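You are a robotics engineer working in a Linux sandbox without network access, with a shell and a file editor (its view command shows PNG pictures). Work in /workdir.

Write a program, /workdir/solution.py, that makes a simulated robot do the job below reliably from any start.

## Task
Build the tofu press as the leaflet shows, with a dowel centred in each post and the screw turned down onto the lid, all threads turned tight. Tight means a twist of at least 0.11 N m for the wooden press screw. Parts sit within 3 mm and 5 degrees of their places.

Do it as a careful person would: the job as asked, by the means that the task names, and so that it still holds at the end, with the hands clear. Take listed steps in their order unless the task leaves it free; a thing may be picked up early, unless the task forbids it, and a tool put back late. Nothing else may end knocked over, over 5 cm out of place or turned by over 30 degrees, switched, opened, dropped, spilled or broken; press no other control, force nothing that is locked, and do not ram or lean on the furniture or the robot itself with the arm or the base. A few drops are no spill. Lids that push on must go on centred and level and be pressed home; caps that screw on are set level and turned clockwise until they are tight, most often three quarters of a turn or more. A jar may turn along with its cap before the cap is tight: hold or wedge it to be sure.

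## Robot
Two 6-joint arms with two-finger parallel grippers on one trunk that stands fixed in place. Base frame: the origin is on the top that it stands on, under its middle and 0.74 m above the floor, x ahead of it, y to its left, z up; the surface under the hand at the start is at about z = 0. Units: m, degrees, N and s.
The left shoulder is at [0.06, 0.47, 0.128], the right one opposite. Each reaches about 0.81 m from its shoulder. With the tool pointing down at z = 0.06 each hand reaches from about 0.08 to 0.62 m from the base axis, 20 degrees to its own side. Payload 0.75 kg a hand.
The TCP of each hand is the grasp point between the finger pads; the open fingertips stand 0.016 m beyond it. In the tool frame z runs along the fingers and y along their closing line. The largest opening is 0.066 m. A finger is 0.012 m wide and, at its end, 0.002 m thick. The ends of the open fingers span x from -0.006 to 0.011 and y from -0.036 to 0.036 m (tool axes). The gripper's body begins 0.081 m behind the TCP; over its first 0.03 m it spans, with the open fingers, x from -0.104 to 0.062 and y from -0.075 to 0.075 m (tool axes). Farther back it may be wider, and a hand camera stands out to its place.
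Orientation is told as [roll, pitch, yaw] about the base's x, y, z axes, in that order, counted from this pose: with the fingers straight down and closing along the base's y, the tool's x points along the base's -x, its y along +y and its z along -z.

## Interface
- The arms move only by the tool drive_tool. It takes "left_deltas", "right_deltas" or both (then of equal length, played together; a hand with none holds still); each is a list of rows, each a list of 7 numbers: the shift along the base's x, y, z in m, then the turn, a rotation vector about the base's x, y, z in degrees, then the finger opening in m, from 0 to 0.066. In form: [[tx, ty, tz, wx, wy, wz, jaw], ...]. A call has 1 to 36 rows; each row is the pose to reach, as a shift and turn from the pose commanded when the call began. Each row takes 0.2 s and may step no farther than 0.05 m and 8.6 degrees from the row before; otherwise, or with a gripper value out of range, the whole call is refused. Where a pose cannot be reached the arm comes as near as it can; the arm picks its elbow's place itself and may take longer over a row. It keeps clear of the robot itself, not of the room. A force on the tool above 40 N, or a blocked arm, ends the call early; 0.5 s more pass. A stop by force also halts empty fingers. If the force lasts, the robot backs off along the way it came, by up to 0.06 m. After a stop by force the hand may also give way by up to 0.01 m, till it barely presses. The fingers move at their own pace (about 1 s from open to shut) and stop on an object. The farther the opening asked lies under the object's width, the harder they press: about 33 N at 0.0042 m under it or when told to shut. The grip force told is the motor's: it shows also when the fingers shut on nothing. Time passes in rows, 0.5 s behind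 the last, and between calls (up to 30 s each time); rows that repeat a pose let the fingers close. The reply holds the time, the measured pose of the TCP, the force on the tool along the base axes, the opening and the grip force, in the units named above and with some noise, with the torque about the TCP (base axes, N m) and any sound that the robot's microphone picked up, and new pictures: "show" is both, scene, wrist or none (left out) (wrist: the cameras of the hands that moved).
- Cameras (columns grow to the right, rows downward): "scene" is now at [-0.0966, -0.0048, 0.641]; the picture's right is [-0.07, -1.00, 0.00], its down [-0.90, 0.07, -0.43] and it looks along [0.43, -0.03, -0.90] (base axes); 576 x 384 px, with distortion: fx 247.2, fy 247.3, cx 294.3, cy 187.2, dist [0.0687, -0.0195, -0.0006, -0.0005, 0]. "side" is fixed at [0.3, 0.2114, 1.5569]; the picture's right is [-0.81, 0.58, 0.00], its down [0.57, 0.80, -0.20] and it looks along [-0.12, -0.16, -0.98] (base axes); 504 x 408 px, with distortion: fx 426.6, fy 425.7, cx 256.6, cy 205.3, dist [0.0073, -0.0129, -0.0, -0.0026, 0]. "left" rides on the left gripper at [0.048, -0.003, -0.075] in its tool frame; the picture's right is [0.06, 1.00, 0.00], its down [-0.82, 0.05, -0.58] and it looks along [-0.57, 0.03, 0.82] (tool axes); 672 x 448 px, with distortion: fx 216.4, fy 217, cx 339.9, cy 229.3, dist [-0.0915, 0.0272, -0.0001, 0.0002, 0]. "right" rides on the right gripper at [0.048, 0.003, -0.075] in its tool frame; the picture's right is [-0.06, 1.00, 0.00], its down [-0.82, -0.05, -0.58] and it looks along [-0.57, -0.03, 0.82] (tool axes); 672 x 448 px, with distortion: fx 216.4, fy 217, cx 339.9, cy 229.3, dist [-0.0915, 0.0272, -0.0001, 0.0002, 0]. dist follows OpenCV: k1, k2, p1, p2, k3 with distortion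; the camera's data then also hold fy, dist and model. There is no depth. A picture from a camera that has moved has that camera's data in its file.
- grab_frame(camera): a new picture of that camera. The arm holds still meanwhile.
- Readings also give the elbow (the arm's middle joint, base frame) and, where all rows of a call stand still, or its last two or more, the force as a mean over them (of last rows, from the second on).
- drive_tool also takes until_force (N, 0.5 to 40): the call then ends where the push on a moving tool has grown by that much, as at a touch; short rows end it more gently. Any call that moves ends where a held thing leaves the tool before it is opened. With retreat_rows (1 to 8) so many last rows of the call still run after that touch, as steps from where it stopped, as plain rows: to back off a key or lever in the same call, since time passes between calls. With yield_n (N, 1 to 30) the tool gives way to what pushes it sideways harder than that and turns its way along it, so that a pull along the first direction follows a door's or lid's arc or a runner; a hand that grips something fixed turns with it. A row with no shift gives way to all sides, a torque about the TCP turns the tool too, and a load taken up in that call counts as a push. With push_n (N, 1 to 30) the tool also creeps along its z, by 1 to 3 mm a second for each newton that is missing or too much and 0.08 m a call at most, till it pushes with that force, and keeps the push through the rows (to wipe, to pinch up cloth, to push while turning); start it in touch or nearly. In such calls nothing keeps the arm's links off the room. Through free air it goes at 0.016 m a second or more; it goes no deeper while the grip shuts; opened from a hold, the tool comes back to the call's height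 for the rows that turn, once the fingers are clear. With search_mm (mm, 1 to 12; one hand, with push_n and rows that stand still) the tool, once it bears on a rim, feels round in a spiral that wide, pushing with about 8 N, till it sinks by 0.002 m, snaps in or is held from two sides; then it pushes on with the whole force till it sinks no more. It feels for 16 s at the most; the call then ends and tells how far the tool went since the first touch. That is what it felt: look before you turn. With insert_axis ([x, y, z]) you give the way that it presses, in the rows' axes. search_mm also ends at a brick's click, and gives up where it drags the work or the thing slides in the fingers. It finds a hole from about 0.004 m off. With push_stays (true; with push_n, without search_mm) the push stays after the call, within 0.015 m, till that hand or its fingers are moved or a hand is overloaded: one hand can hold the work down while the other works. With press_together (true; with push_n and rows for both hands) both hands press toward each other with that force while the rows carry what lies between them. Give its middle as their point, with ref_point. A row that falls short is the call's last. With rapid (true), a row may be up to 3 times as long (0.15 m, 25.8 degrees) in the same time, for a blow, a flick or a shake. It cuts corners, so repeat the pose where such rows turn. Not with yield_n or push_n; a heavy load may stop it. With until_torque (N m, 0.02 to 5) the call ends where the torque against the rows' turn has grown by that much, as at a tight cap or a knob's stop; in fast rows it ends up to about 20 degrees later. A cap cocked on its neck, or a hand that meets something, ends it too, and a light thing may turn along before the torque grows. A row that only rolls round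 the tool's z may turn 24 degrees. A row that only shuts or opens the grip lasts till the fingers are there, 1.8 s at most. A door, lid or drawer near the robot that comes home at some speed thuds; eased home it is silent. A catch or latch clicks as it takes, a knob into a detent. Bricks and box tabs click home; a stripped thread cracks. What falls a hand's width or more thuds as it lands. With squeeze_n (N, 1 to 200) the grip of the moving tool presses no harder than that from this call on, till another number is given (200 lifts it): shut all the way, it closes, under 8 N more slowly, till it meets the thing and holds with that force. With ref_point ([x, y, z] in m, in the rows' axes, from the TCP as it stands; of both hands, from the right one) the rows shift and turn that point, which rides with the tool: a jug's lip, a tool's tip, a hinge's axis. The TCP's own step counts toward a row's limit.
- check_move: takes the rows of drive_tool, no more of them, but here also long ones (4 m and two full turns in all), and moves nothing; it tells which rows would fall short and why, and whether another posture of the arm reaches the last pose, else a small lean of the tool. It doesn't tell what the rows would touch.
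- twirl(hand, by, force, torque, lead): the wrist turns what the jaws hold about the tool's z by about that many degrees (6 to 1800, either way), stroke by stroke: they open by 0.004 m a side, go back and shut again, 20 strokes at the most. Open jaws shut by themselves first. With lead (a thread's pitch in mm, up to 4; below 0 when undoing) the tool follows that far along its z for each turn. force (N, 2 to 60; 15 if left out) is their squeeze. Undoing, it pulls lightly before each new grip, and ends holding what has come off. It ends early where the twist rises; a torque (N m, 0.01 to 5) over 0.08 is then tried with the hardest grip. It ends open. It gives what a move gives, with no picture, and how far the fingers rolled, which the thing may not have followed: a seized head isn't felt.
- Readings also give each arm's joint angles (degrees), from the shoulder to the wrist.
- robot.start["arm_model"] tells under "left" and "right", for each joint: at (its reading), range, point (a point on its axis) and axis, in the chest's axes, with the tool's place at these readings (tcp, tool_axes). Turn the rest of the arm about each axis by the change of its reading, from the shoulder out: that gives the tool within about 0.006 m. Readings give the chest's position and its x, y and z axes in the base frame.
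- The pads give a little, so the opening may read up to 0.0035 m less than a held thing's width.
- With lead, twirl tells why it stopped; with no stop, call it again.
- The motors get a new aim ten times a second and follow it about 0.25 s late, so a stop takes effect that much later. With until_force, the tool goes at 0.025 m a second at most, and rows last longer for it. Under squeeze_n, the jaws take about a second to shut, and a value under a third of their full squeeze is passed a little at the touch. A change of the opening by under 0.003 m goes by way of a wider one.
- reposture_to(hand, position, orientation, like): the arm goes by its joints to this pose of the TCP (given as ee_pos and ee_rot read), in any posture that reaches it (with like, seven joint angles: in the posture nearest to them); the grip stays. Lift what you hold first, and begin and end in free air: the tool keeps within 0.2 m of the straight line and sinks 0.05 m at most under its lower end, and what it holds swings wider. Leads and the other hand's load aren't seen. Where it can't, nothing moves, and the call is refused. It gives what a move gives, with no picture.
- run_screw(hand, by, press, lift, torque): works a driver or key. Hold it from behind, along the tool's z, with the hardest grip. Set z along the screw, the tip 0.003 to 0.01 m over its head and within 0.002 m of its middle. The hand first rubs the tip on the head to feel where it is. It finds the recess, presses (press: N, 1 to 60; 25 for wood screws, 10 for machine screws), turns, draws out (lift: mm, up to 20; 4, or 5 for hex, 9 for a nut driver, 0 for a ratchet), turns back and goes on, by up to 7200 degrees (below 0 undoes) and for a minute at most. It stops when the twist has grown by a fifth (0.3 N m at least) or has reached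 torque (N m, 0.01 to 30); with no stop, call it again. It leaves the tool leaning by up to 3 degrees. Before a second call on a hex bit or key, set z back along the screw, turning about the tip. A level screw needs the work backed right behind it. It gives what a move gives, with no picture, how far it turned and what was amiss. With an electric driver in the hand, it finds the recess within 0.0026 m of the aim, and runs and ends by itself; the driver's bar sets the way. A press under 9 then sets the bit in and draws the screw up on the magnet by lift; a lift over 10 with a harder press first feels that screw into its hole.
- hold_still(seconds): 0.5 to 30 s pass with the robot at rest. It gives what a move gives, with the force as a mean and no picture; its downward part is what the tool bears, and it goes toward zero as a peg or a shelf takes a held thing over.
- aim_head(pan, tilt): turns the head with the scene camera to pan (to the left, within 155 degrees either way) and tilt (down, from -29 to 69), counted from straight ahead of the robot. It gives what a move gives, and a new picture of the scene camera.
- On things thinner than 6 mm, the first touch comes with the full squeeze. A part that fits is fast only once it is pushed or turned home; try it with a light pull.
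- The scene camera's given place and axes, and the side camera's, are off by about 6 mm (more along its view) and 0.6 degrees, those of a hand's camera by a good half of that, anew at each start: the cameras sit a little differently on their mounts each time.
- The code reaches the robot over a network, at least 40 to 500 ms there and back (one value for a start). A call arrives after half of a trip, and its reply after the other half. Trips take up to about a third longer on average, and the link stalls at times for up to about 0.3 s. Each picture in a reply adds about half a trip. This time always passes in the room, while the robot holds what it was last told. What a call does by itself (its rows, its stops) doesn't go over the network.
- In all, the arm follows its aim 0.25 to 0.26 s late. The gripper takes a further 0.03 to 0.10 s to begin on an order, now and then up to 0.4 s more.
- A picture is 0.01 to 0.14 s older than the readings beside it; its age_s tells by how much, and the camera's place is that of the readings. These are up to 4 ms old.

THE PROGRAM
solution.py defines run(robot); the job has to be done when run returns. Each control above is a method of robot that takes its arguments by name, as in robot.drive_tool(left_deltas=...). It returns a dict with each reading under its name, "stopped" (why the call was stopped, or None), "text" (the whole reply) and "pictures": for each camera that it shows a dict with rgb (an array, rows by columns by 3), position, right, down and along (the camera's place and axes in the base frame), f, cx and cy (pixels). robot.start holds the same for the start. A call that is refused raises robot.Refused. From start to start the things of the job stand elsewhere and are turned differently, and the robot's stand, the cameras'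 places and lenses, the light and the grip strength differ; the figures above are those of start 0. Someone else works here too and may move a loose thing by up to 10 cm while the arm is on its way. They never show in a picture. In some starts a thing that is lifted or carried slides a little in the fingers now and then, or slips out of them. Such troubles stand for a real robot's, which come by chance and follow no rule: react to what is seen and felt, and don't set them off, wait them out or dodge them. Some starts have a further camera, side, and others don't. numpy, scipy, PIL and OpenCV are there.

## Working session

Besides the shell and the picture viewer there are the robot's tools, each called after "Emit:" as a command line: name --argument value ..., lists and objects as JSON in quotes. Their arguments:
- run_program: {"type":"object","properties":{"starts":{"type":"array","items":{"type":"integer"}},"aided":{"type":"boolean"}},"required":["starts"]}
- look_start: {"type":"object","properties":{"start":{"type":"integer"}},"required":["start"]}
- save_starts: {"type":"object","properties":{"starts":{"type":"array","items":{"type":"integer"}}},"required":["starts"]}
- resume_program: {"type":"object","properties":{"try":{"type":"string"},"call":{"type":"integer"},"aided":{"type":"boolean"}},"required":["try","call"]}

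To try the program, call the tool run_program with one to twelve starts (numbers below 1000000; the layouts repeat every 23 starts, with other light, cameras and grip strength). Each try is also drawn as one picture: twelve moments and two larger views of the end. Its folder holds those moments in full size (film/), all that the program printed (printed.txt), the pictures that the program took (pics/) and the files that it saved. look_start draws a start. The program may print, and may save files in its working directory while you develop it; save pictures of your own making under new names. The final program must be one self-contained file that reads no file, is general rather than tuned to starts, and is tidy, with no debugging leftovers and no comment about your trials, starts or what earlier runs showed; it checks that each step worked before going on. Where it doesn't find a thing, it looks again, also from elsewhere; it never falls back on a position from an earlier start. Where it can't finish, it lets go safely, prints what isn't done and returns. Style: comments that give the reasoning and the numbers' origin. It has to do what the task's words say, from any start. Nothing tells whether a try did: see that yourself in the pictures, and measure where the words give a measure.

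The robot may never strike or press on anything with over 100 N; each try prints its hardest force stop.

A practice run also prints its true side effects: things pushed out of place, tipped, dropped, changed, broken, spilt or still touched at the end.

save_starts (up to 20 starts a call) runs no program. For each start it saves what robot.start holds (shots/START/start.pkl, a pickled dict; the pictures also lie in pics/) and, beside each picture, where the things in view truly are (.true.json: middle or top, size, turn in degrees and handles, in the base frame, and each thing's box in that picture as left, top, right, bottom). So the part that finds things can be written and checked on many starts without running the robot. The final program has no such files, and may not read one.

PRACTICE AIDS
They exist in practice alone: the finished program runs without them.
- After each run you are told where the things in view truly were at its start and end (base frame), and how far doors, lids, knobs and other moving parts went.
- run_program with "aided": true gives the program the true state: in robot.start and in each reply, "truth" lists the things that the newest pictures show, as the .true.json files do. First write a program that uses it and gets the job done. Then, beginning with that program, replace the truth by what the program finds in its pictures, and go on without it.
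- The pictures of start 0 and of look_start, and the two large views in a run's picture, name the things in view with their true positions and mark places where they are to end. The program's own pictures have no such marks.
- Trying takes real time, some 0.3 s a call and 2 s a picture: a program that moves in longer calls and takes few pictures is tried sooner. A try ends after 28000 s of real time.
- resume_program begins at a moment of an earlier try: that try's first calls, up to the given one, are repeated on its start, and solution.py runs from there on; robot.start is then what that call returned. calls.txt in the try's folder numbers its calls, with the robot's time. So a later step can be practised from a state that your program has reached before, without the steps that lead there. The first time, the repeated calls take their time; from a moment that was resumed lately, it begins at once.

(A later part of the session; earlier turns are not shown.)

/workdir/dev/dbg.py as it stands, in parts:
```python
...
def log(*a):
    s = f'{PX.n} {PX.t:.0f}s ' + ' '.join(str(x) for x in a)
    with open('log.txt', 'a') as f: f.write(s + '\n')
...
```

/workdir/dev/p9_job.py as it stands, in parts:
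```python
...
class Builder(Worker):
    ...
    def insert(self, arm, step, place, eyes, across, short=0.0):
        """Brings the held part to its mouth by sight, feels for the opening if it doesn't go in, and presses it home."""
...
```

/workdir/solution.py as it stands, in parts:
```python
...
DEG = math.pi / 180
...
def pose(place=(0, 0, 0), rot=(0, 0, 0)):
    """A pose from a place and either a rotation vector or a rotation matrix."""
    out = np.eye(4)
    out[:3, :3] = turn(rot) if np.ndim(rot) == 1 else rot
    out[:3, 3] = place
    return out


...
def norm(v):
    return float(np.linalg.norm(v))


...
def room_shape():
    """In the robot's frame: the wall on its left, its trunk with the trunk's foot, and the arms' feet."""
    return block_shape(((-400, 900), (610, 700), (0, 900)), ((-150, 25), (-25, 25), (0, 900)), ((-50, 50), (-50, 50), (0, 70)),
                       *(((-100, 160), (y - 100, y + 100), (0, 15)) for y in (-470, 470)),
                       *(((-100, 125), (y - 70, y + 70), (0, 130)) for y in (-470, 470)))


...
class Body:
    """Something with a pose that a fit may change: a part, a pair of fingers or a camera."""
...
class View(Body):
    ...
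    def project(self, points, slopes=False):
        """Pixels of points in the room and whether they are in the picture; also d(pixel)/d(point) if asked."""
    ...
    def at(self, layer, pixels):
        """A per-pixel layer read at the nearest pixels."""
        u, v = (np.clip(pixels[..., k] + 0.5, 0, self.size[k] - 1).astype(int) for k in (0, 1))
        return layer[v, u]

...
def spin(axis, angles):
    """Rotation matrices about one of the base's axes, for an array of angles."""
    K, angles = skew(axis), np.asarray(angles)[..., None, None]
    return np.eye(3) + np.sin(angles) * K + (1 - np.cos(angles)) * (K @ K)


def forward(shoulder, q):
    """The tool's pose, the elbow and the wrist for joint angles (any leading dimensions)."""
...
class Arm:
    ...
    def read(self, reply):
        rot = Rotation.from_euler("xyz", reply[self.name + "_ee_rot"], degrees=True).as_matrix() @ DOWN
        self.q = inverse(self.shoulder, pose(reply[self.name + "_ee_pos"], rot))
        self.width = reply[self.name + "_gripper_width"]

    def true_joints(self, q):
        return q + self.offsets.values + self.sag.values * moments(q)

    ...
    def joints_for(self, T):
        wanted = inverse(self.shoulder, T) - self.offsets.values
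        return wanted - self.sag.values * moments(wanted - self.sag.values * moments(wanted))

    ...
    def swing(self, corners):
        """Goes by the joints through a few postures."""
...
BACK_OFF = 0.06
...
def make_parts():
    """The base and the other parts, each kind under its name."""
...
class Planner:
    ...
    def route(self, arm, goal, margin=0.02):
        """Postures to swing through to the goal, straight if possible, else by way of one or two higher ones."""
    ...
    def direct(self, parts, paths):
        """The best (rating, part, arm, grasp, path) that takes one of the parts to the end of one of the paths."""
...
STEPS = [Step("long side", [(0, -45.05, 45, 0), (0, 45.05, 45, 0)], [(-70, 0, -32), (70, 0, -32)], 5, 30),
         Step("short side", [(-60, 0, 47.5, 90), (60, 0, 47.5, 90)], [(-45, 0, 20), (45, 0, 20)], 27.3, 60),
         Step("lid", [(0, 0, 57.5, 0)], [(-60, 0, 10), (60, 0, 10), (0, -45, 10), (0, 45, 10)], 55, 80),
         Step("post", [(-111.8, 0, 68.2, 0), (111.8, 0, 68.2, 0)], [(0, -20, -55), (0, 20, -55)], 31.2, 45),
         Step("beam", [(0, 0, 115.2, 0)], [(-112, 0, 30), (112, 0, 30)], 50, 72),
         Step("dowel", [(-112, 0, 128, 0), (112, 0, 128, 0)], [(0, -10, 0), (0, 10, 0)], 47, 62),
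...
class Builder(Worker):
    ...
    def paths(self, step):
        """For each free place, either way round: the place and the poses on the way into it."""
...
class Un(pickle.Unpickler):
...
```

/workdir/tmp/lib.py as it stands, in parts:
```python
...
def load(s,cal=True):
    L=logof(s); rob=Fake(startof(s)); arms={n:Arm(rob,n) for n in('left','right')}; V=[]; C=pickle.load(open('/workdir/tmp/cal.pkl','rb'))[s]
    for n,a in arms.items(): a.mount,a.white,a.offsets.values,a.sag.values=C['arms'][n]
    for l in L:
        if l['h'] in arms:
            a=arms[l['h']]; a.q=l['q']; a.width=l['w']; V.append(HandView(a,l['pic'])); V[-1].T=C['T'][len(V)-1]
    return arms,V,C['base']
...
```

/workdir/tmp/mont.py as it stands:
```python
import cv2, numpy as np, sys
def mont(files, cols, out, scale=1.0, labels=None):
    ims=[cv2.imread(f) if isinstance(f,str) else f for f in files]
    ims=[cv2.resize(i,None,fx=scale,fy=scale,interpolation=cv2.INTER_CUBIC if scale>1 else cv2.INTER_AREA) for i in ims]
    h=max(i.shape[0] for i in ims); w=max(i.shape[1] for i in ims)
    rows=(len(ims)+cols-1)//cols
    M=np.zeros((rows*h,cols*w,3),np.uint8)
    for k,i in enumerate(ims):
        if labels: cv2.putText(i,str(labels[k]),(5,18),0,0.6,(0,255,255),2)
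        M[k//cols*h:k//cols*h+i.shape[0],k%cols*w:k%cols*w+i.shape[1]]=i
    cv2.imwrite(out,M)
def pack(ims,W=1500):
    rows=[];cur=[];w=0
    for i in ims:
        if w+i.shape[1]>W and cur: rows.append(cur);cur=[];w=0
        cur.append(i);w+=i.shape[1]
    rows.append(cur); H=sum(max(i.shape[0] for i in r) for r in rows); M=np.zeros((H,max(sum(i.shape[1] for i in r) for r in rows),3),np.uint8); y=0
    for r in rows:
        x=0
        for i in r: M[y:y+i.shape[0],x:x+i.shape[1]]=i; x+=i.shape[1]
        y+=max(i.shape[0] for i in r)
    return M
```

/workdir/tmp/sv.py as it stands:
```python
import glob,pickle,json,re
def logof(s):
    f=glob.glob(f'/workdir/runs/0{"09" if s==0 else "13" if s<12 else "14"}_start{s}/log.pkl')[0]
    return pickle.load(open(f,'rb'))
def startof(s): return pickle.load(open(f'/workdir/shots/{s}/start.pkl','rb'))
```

```bash
cd /workdir; grep -v '^ ' runs/016_start1/log.txt | tail -n +12 | cut -c1-170; tail -4 runs/016_start1/log.txt
```

```text
46 94s MARK surveyed
48 128s   fit [('base', np.float64(0.95), [353])] [] base [-2.3 -0.9 -1.0 | -0.1 -0.4 -0.2]
50 131s   fit [('base', np.float64(0.93), [292])] [] base [-0.0 -0.4 -0.1 | -0.1 -0.0 -0.1]
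51 133s at grasp base [0.2 0.3 0.6 | -0.1 -0.0 -0.1]
57 144s   fit [('base', np.float64(0.96), [338])] [] base [0.2 -0.1 1.3 | -0.7 -0.2 -0.9]
57 144s dragged left [8.5 3.6 -0.7 | 0.2 -0.7 -2.5]
61 158s   fit [('base', np.float64(0.95), [375])] [] base [0.3 0.4 0.1 | 0.1 0.8 0.1]
63 161s   fit [('base', np.float64(0.95), [314])] [] base [-0.1 -0.0 -0.5 | 0.1 -0.0 -0.0]
64 163s at grasp base [1.1 0.4 2.2 | -0.3 0.1 -0.0]
70 171s   fit [('base', np.float64(0.95), [366])] [] base [-1.4 0.6 1.3 | 0.2 0.4 -0.1]
70 171s dragged left [4.6 1.7 -1.4 | 0.3 0.1 0.1]
72 179s MARK long side
72 179s PLAN long side left 4.96 cost 0.0 [  0.   -45.05  45.  ]
74 184s spot long side 0.82 [-1.1 -1.2 -1.5 | -0.5 0.3 -0.3]
76 186s spot long side 0.8 [-0.0 -0.0 -0.7 | 0.2 0.2 -0.1]
77 188s at grasp long side [-0.4 0.6 0.2 | -0.0 0.2 0.3]
80 192s grip long side 0.79 [-0.5 0.0 -0.4 | 0.1 -0.3 -0.2] 0.009
81 198s MARK carried
85 205s   fit [('base', np.float64(0.94), [223, 420]), ('long side', np.float64(0.91), [90, 254])] [] base [-0.4 1.0 0.2 | 0.0 -0.4 -0.4]
85 205s   off [-0.1 2.3 34.9 | 0.4 -0.5 0.2]
88 208s   fit [('base', np.float64(0.95), [200, 342]), ('long side', np.float64(0.87), [90, 264])] [] base [0.9 -1.0 0.6 | -0.1 -0.2 0.2]
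88 208s   off [0.6 -0.4 11.6 | 0.5 -0.1 0.1]
91 210s   fit [('base', np.float64(0.94), [190, 274]), ('long side', np.float64(0.83), [90, 216])] [] base [-0.3 -0.4 -0.4 | -0.0 -0.0 0.1]
91 210s   off [-0.5 -0.1 0.1 | -0.3 -0.0 0.0]
94 212s   fit [('base', np.float64(0.94), [189, 277]), ('long side', np.float64(0.8), [89, 216])] [] base [0.2 0.2 -0.1 | 0.1 -0.0 -0.2]
94 212s   off [-0.2 0.3 0.2 | 0.2 -0.1 -0.2]
99 218s   fit [('base', np.float64(0.95), [266, 280])] [np.float64(0.83)] base [0.5 0.3 -0.1 | -0.0 0.0 0.2]
99 218s SEAT long side [-0.3 0.3 0.1 | 0.1 -0.1 -0.3]
102 230s MARK long side
102 230s PLAN long side left 4.8 cost 0.15 [ 0.   45.05 45.  ]
104 235s spot long side 0.81 [8.9 -1.1 -2.0 | -0.3 0.1 -0.9]
106 236s spot long side 0.8 [-0.1 0.2 -0.7 | -0.5 -0.4 0.2]
108 238s spot long side 0.8 [0.2 -0.5 0.7 | 0.1 -0.0 -0.2]
109 240s at grasp long side [0.6 -1.2 1.8 | -0.4 -0.1 0.1]
112 244s grip long side 0.78 [-0.6 0.0 -3.0 | -0.1 -0.0 0.0] 0.0092
114 252s MARK carried
117 257s   fit [('base', np.float64(0.93), [138, 326]), ('long side', np.float64(0.91), [98, 202])] [np.float64(0.81)] base [-1.1 -0.1 0.8 | 0.0 0.0 -0.2]
117 257s   off [-0.6 0.4 35.4 | 0.1 -0.4 0.1]
120 260s   fit [('base', np.float64(0.91), [129, 183]), ('long side', np.float64(0.91), [100, 239])] [np.float64(0.82)] base [0.3 -0.5 -0.1 | 0.1 -0.3 0.3]
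120 260s   off [-1.6 0.4 12.2 | 0.7 -0.0 0.2]
123 262s   fit [('base', np.float64(0.9), [127, 145]), ('long side', np.float64(0.88), [98, 191])] [np.float64(0.88)] base [-0.3 -0.1 0.2 | -0.1 0.0 0.1]
123 262s   off [0.2 0.8 5.0 | 0.1 -0.1 -0.0]
127 270s   fit [('base', np.float64(0.91), [112, 189]), ('long side', np.float64(0.86), [98, 183])] [np.float64(0.87)] base [-0.1 0.1 -0.2 | -0.1 0.0 -0.1]
127 270s   off [0.7 -0.7 0.2 | -0.4 -0.2 0.1]
130 272s   fit [('base', np.float64(0.89), [125, 146]), ('long side', np.float64(0.87), [99, 185])] [np.float64(0.89)] base [0.1 -0.1 -0.1 | 0.0 -0.0 0.0]
130 272s   off [0.5 0.4 0.1 | 0.2 -0.2 -0.0]
135 278s   fit [('base', np.float64(0.92), [170, 146])] [np.float64(0.86), np.float64(0.83)] base [0.8 0.1 0.4 | 0.1 -0.1 0.1]
135 278s SEAT long side [0.4 0.3 0.0 | -0.0 0.0 -0.1]
137 288s MARK short side
137 288s PLAN short side left 4.83 cost 0.0 [60.   0.  47.5]
139 293s spot short side 0.85 [6.6 -1.0 -0.5 | -0.0 -1.2 -1.0]
141 294s spot short side 0.87 [-0.3 0.4 -0.2 | 0.4 0.4 0.3]
143 296s spot short side 0.87 [0.4 -0.3 -0.2 | -0.2 0.4 -0.2]
144 299s at grasp short side [-0.1 -0.9 0.7 | -0.3 -0.0 0.4]
147 302s grip short side 0.87 [-1.7 -0.3 -0.6 | 0.5 -0.4 -0.3] 0.0091
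149 309s MARK carried
154 323s   fit [('base', np.float64(0.88), [308, 283]), ('short side', np.float64(0.93), [67, 211])] [np.float64(0.78), np.float64(0.8)] base [-0.2 0.9 -0.0 | -0.5 0.3 -0
154 323s   off [-0.4 0.7 65.1 | -0.7 -0.5 -0.3]
157 326s   fit [('base', np.float64(0.91), [221, 234]), ('short side', np.float64(0.85), [61, 173])] [np.float64(0.75), np.float64(0.85)] base [0.1 -1.0 0.1 | -0.1 0.1 0.
157 326s   off [0.2 1.1 34.7 | 0.1 0.3 -0.1]
160 329s   fit [('base', np.float64(0.9), [193, 214]), ('short side', np.float64(0.83), [59, 155])] [np.float64(0.69), np.float64(0.84)] base [-0.6 0.1 -0.2 | -0.0 0.1 -0
160 329s   off [0.2 -0.4 22.7 | -0.2 0.1 0.1]
163 332s   fit [('base', np.float64(0.89), [184, 201]), ('short side', np.float64(0.91), [45, 108])] [np.float64(0.78), np.float64(0.84)] base [0.2 -0.2 0.1 | 0.1 -0.0 -0
163 332s   off [-0.3 0.2 0.3 | -0.0 -0.3 0.0]
168 339s   fit [('base', np.float64(0.88), [337, 208])] [np.float64(0.79), np.float64(0.84), np.float64(0.93)] base [0.4 0.2 0.2 | -0.0 0.0 0.1]
168 339s SEAT short side [-1.3 -0.2 -0.0 | 0.1 -0.3 -0.5]
172 358s MARK short side
172 358s PLAN short side left 4.67 cost 0.0 [-60.    0.   47.5]
174 362s spot short side 0.84 [4.9 0.1 -0.3 | -0.1 2.0 -0.8]
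176 364s spot short side 0.88 [-0.2 0.4 0.7 | 0.8 0.0 0.1]
178 366s spot short side 0.89 [0.0 -0.6 -0.5 | -0.3 0.0 0.0]
179 368s at grasp short side [0.4 -1.8 2.6 | 0.2 0.2 0.1]
182 372s grip short side 0.87 [-1.8 -0.5 -2.6 | 0.5 0.0 -0.2] 0.0088
184 381s MARK carried
187 387s   fit [('base', np.float64(0.94), [258, 104]), ('short side', np.float64(0.92), [68, 201])] [np.float64(0.73), np.float64(0.81), np.float64(0.92)] base [-0.9 2.0
187 387s   off [2.4 -0.6 68.3 | -0.4 -0.5 0.4]
190 390s   fit [('base', np.float64(0.9), [151, 85]), ('short side', np.float64(0.87), [58, 171])] [np.float64(0.66), np.float64(0.85), np.float64(0.89)] base [0.5 -1.3 -
190 390s   off [-0.0 0.1 32.0 | -0.7 0.0 -0.0]
193 392s   fit [('base', np.float64(0.93), [155, 72]), ('short side', np.float64(0.85), [62, 156])] [np.float64(0.64), np.float64(0.87), np.float64(0.92)] base [-0.1 0.2 
193 392s   off [-0.5 -0.1 22.7 | 0.3 0.1 0.2]
196 396s   fit [('base', np.float64(0.92), [144, 77]), ('short side', np.float64(0.87), [46, 92])] [np.float64(0.77), np.float64(0.81), np.float64(0.86)] base [-0.1 -0.6 
196 396s   off [0.8 -0.4 0.5 | -0.0 0.3 0.4]
201 402s   fit [('base', np.float64(0.94), [273, 63])] [np.float64(0.81), np.float64(0.78), np.float64(0.93), np.float64(0.92)] base [0.6 0.6 -0.1 | 0.2 -0.0 0.0]
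201 402s SEAT short side [1.1 0.7 -0.2 | -0.1 0.1 -0.9]
204 414s MARK lid
204 414s PLAN lid left 4.71 cost 0.0 [ 0.   0.  57.5]
205 417s    ! drive_tool stopped in row 11 (left hand): the arm was blocked (upper arm on something outside); the commanded pose is now the measured one None None
205 417s , grasp, lambda: self.spot(arm, part))
<run_path>.Trouble: the left hand stopped: stopped in row 11 (left hand): the arm was blocked (upper arm on something outside); the commanded pose is now the measured one

205 417s END cpu 52
    raise Trouble(f"the {self.name} hand stopped: {reply['stopped'] or 'out of reach'}")
<run_path>.Trouble: the left hand stopped: stopped in row 11 (left hand): the arm was blocked (upper arm on something outside); the commanded pose is now the measured one

205 417s END cpu 52
```

```bash
cd /workdir; cat > tmp/lg.sh <<'EOF'
#!/bin/bash
# lg.sh run [from call] : log without fit lines
sed 's/np.float64//g' /workdir/runs/$1/log.txt | awk -v n=${2:-0} '($1+0>=n)||($1!~/^[0-9]+$/)' | grep -v -E "${3:-  fit }" | cut -c1-${4:-150}
EOF
chmod +x tmp/lg.sh; tmp/lg.sh 016_start3 46 '  fit |MARK|spot|at grasp' | head -70; tail -12 runs/016_start3/log.txt | cut -c1-200; ls runs/016_start1 runs/016_start1/film
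```

```text
46 90s found beam ((0.72), array([ 274.24, -353.24,   29.87]), array([-0.  , -0.02,  1.  ]))
46 90s found lid ((0.86), array([211.8 , 215.03,  44.83]), array([ 0.01, -0.2 ,  0.98]))
46 90s found post ((0.75), array([ 340.84, -423.69,   90.28]), array([-0.,  0.,  1.]))
46 90s found post ((0.85), array([ 352.86, -365.07,   89.69]), array([ 0., -0.,  1.]))
46 90s found long side ((0.82), array([453.15, 433.17,  40.82]), array([ 0.01, -0.01,  1.  ]))
46 90s found long side ((0.8), array([392.98, 433.56,  40.92]), array([0.01, 0.  , 1.  ]))
46 90s found short side ((0.7), array([327.12, 445.55,  37.53]), array([-0.02,  0.01,  1.  ]))
46 90s found short side ((0.72), array([266.39, 443.8 ,  36.99]), array([-0.01,  0.05,  1.  ]))
46 90s found screw ((0.88), array([ 165.11, -350.38,   37.25]), array([-0.01,  0.  ,  1.  ]))
46 90s found dowel ((0.88), array([ 358.39, -321.35,   23.71]), array([0.25, 0.01, 0.97]))
46 90s found dowel ((0.87), array([ 357.15, -250.44,   22.24]), array([-0.03, -0.  ,  1.  ]))
57 136s dragged right [-12.9 0.1 -2.4 | -0.2 -0.4 2.6]
69 157s dragged right [-11.7 0.5 -2.7 | -0.3 -0.4 2.6]
81 178s dragged right [-10.9 0.9 -2.3 | -0.2 -0.5 2.5]
93 199s dragged right [-11.4 0.1 -2.4 | -0.2 -0.5 2.2]
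105 220s dragged right [-10.8 0.2 -2.3 | -0.2 -0.5 2.2]
117 241s dragged right [-10.0 -0.3 -2.4 | -0.2 -0.5 2.3]
129 262s dragged right [-10.1 -1.1 -2.4 | -0.2 -0.5 2.1]
141 283s dragged right [-9.7 -0.6 -2.5 | -0.2 -0.5 2.2]
153 304s dragged right [-9.6 -0.5 -2.4 | -0.1 -0.5 2.2]
165 325s dragged right [-9.0 0.1 -2.4 | -0.2 -0.5 2.3]
177 345s dragged right [-9.1 0.3 -2.6 | -0.2 -0.5 2.3]
189 366s dragged right [-9.3 0.0 -2.9 | -0.1 -0.4 2.2]
201 387s dragged right [-8.0 -0.6 -2.3 | -0.2 -0.5 2.2]
213 408s dragged right [-8.0 -0.7 -2.3 | -0.2 -0.4 2.0]
225 428s dragged right [-8.4 -0.7 -2.4 | -0.2 -0.5 2.0]
237 449s dragged right [-7.8 -0.6 -2.2 | -0.2 -0.5 1.9]
238 453s PLAN long side left 4.92 cost 0.0 [ 0.   45.05 45.  ]
246 466s grip long side 0.8 [1.3 -0.0 -1.1 | 0.1 -0.5 0.4] 0.009
252 481s   off [-0.2 -3.3 21.9 | -3.5 1.0 1.4]
255 483s   off [0.2 1.1 10.7 | -1.0 -0.1 0.4]
258 486s   off [0.7 -1.1 0.4 | -1.7 -0.4 -0.0]
261 488s   off [0.2 0.4 -3.8 | 0.9 -0.6 -0.4]
266 494s SEAT long side [0.1 2.0 -4.1 | -0.7 0.3 0.2]
269 508s PLAN long side left 4.78 cost 0.15 [  0.   -45.05  45.  ]
271 512s Traceback (most recent call last):
  File "solution.py", line 1987, in run
    job.build()
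    ~~~~~~~~~^^
  File "solution.py", line 1935, in build
    self.advance(step)
    ~~~~~~~~~~~~^^^^^^
  File "solution.py", line 1918, in advance
    self.pick(part, arm, grasp)
    ~~~~~~~~~^^^^^^^^^^^^^^^^^^
  File "solution.py", line 1711, in pick
    ~~~~~~~~~~~~~~^^^^^^^^^^^^^^^^^^^^^^^^^^^^^^^^^^^^^^^^^^^^^^^^
  File "solution.py", line 1698, in take_hold
    see()
    ~~~^^
  File "solution.py", line 1711, in <lambda>
                                             ~~~~~~~~~^^^^^^^^^^^
    raise Trouble(f"the {part.name} isn't where it was")
<run_path>.Trouble: the long side isn't where it was

271 512s END cpu 84
    ~~~~~~~~~~~~~~^^^^^^^^^^^^^^^^^^^^^^^^^^^^^^^^^^^^^^^^^^^^^^^^
  File "solution.py", line 1698, in take_hold
    see()
    ~~~^^
  File "solution.py", line 1711, in <lambda>
    self.take_hold(part, arm, grasp, lambda: self.spot(arm, part))
                                             ~~~~~~~~~^^^^^^^^^^^
  File "solution.py", line 1600, in spot
    raise Trouble(f"the {part.name} isn't where it was")
<run_path>.Trouble: the long side isn't where it was

271 512s END cpu 84
runs/016_start1:
calls.txt
film
film.png
log.txt
ov
pics
printed.txt
solution.py
st

runs/016_start1/film:
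00_0s.png
01_25s.png
02_47s.png
03_71s.png
04_95s.png
05_149s.png
06_190s.png
07_226s.png
08_269s.png
09_315s.png
10_370s.png
11_417s.png
```

View /workdir/runs/016_start1/film.png

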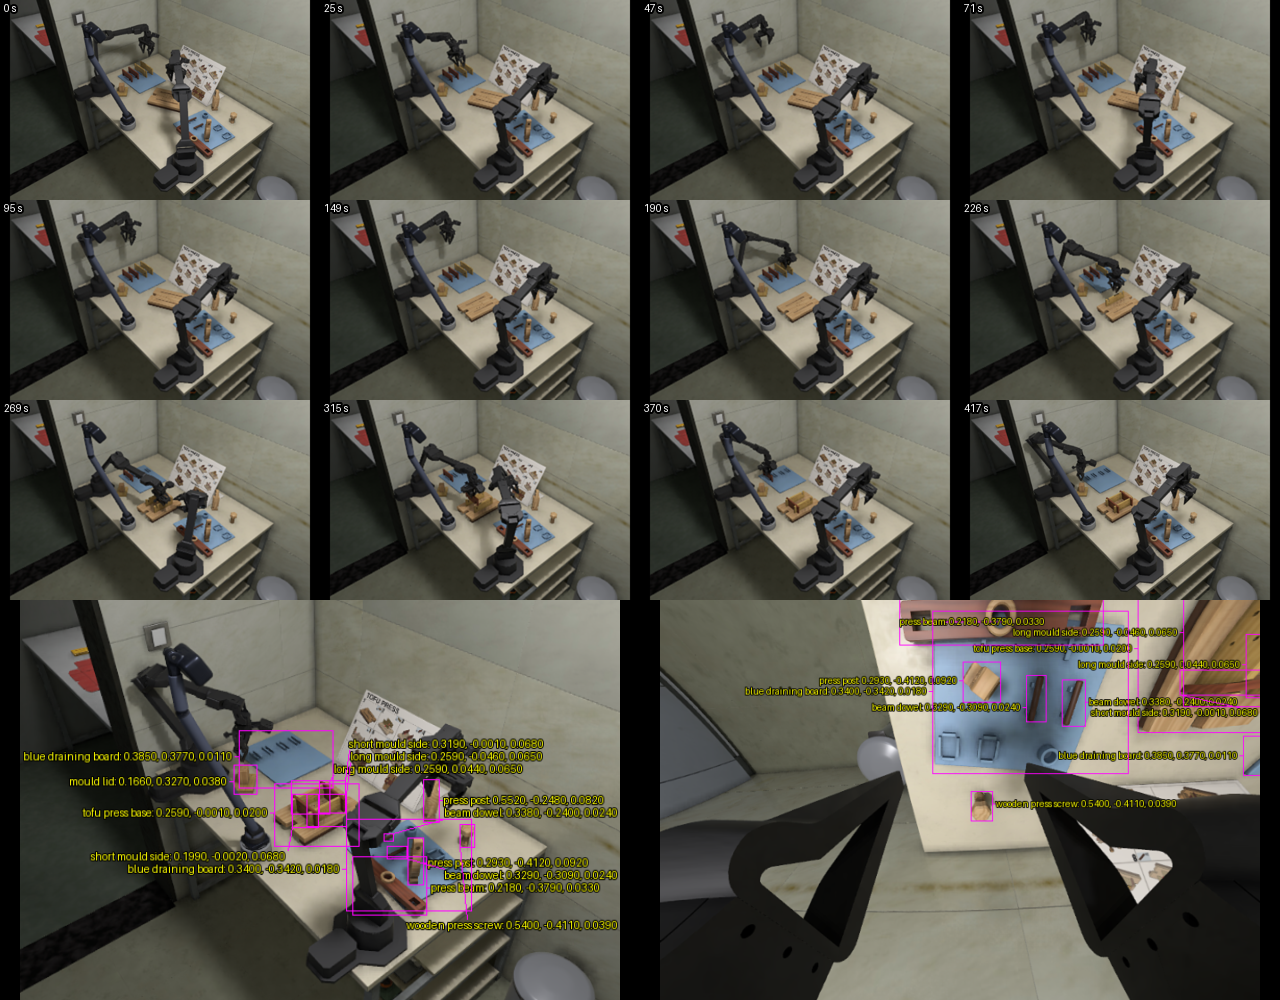

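```bash
cd /workdir; tmp/lg.sh 016_start3 238 'xxx' 170 | head -24; ls runs/016_start3/ov | tail -12; cat > tmp/ov.py <<'EOF'
import sys,glob; sys.path.insert(0,'/workdir/tmp')
from mont import *
fs=[glob.glob(f'/workdir/runs/{sys.argv[1]}/ov/{int(n):04d}_*')[0] for n in sys.argv[3:]]
sc=float(sys.argv[2]); ims=[cv2.resize(cv2.imread(f),None,fx=sc,fy=sc,interpolation=cv2.INTER_AREA) for f in fs]
cv2.imwrite('/workdir/tmp/a.png',pack(ims,int(2020*sc)))
EOF
python3 tmp/ov.py 016_start3 0.6 252 261
```

```text
238 453s MARK long side
238 453s PLAN long side left 4.92 cost 0.0 [ 0.   45.05 45.  ]
240 458s spot long side 0.77 [-2.1 0.8 -0.7 | 0.2 0.1 -0.0]
242 460s spot long side 0.8 [-0.5 0.0 0.4 | 0.3 0.3 -0.0]
243 462s at grasp long side [0.3 -0.1 0.1 | 0.2 0.1 0.1]
246 466s grip long side 0.8 [1.3 -0.0 -1.1 | 0.1 -0.5 0.4] 0.009
248 472s MARK carried
252 481s   fit [('base', (0.65), [223, 411]), ('long side', (0.4), [77, 236])] [] base [0.0 0.5 1.4 | -0.0 0.1 -0.7]
252 481s   fit [('base', (0.65), [225, 358]), ('long side', (0.76), [82, 278])] [] base [0.0 0.2 0.3 | 0.0 -0.3 0.2]
252 481s   off [-0.2 -3.3 21.9 | -3.5 1.0 1.4]
255 483s   fit [('base', (0.6), [207, 316]), ('long side', (0.77), [81, 272])] [] base [0.0 -0.8 0.2 | 0.1 -0.0 -0.1]
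255 483s   fit [('base', (0.6), [209, 317]), ('long side', (0.77), [81, 272])] [] base [0.0 -0.1 -0.3 | -0.3 0.1 -0.1]
255 483s   off [0.2 1.1 10.7 | -1.0 -0.1 0.4]
258 486s   fit [('base', (0.65), [193, 271]), ('long side', (0.75), [103, 222])] [] base [-0.3 -0.2 0.1 | 0.1 0.0 -0.0]
258 486s   off [0.7 -1.1 0.4 | -1.7 -0.4 -0.0]
261 488s   fit [('base', (0.64), [204, 298]), ('long side', (0.73), [85, 222])] [] base [0.4 0.1 -0.1 | 0.1 -0.2 0.1]
261 488s   off [0.2 0.4 -3.8 | 0.9 -0.6 -0.4]
266 494s   fit [('base', (0.46), [318, 317])] [(0.27)] base [0.5 -0.6 0.1 | -0.2 0.2 -0.1]
266 494s   fit [('base', (0.48), [315, 313])] [(0.23)] base [0.0 0.0 0.1 | -0.0 0.0 -0.0]
266 494s SEAT long side [0.1 2.0 -4.1 | -0.7 0.3 0.2]
269 508s MARK long side
269 508s PLAN long side left 4.78 cost 0.15 [  0.   -45.05  45.  ]
271 512s spot long side 0.18 [0.0 0.0 0.0 | 0.0 0.0 0.0]
271 512s Traceback (most recent call last):
0228_fit.jpg
0230_fit.jpg
0237_fit.jpg
0240_spot.jpg
0242_spot.jpg
0246_grip.jpg
0252_fit.jpg
0255_fit.jpg
0258_fit.jpg
0261_fit.jpg
0266_fit.jpg
0271_spot.jpg
```

View /workdir/tmp/a.png

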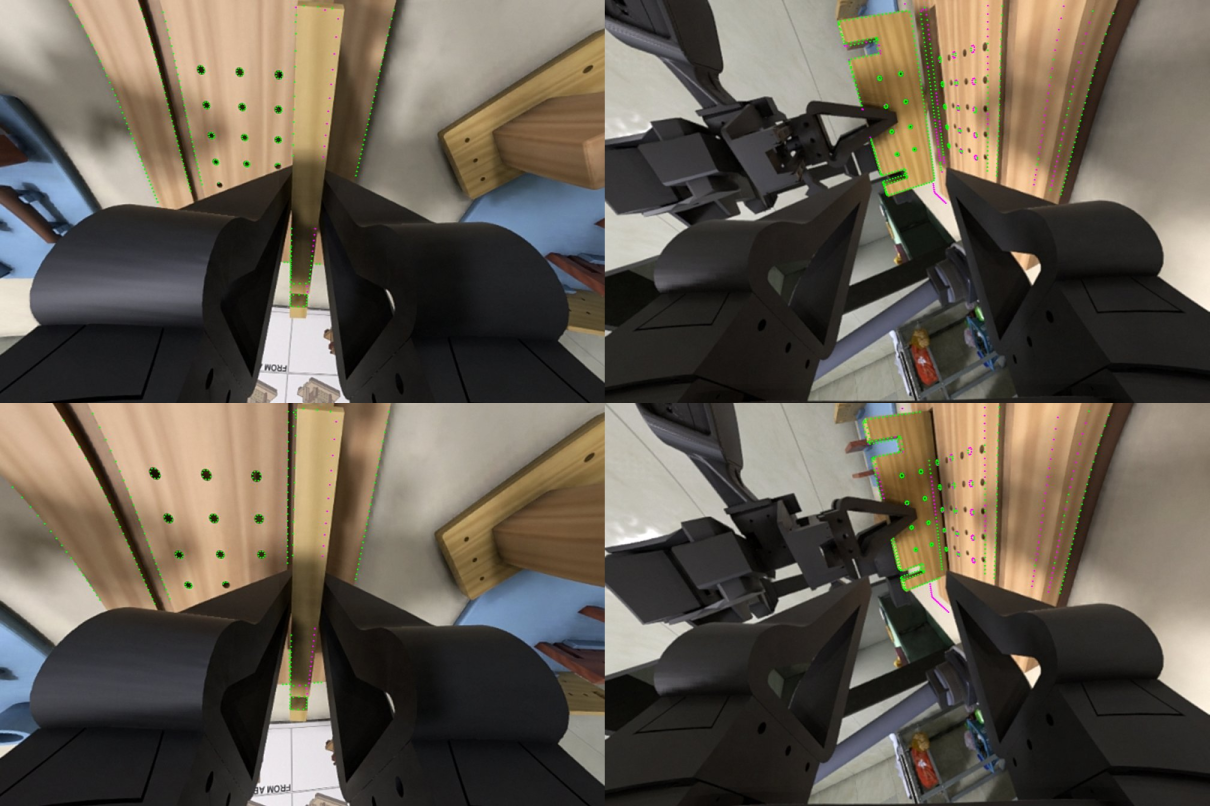

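```bash
cd /workdir; cat > tmp/st.py <<'EOF'
import sys; sys.path.insert(0,'/workdir/tmp')
from mont import *
from sv import *
exec(compile(open('/workdir/solution.py').read(),'solution.py','exec'))
def log(*a): print(*a)
def show(*a): pass
def state(f):
    job,tag,args=Un(open('/workdir/runs/'+f,'rb')).load(); fresh=make_parts()
    for p in job.parts: p.shape,p.grasps=fresh[1][p.name][0].shape,fresh[1][p.name][0].grasps
    job.fixtures[0]=Body(job.fixtures[0].T,room_shape())
    return job,tag,args
EOF
cat > tmp/y2.py <<'EOF'
exec(open('/workdir/tmp/st.py').read())
J,_,_=state('016_start1/st/204.pkl'); step=STEPS[2]; ways=J.paths(step); r,part,arm,g,path=J.direct(J.kinds['lid'],[p for _,p in ways])
arm.jaw=g.opening; C=J.route(arm,arm.joints_for(part.T@g.T@pose(-BACK_OFF*Z))); print(np.array(C)/DEG)
def fol(path):
    for k,q in enumerate(path):
        t=arm.true_joints(q); T,e,w=forward(arm.shoulder,t); c=arm.shoulder+0.3*(spin(Z,t[0])@spin(Y,t[1]))[:,2]; print(k+1,q/DEG,e*1e3,c*1e3)
arm.follow=fol; arm.swing(C)
EOF
python3 tmp/y2.py; cat > tmp/y3.py <<'EOF'
exec(open('/workdir/tmp/lib.py').read())
ims=[]
for s in (0,1,3,7,12,20):
    arms,V,bT=load(s); g=np.mgrid[0.75:-0.2:-0.002,0.75:0.45:-0.002,0:1][...,0].transpose(1,2,0); acc=np.zeros(g.shape); W=np.zeros(g.shape[:2])+1e-6
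    for v in V:
        p,ok=v.project(g); ok&=~v.at(v.hidden,p); w=ok/np.linalg.norm(g-v.T[:3,3],axis=-1)**8; acc+=v.at(v.rgb,p)*w[...,None]; W+=w
    im=(acc/W[...,None]).astype(np.uint8)[...,::-1].copy()
    for y in (0.6,0.65,0.7): im[::6,int((0.75-y)/0.002)]=(0,0,255)
    ims.append(im)
mont(ims,6,'tmp/a.png',1.5)
EOF
python3 tmp/y3.py
```

```text
[[-53.89 -30.94 137.87   1.18  73.19 -12.7 ]]
1 [ -8.1  -15.33  89.21   0.8  105.71  -5.57] [ 40.94 472.78 433.45] [-16.43 481.23 418.04]
2 [-13.13 -17.04  94.56   0.84 102.13  -6.35] [ 32.4  476.53 432.74] [-23.54 489.87 415.61]
3 [-18.16 -18.76  99.9    0.88  98.56  -7.14] [ 24.47 481.78 431.76] [-29.57 499.81 412.92]
4 [-23.19 -20.47 105.25   0.92  94.99  -7.92] [ 17.35 488.44 430.52] [-34.36 510.9  409.99]
5 [-28.22 -22.19 110.6    0.96  91.41  -8.7 ] [ 11.22 496.38 429.  ] [-37.76 522.99 406.8 ]
6 [-33.26 -23.91 115.94   1.01  87.84  -9.49] [  6.27 505.48 427.22] [-39.61 535.9  403.37]
7 [-38.29 -25.62 121.29   1.05  84.27 -10.27] [  2.65 515.58 425.18] [-39.82 549.45 399.7 ]
8 [-43.32 -27.34 126.64   1.09  80.69 -11.06] [  0.49 526.49 422.87] [-38.28 563.42 395.78]
9 [-48.35 -29.05 131.99   1.13  77.12 -11.84] [ -0.1  538.04 420.3 ] [-34.93 577.6  391.63]
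10 [-51.88 -30.26 135.73   1.16  74.62 -12.39] [  0.47 546.38 418.35] [-31.49 587.52 388.59]
11 [-53.89 -30.94 137.87   1.18  73.19 -12.7 ] [  1.17 551.21 417.18] [-29.11 593.16 386.8 ]
```

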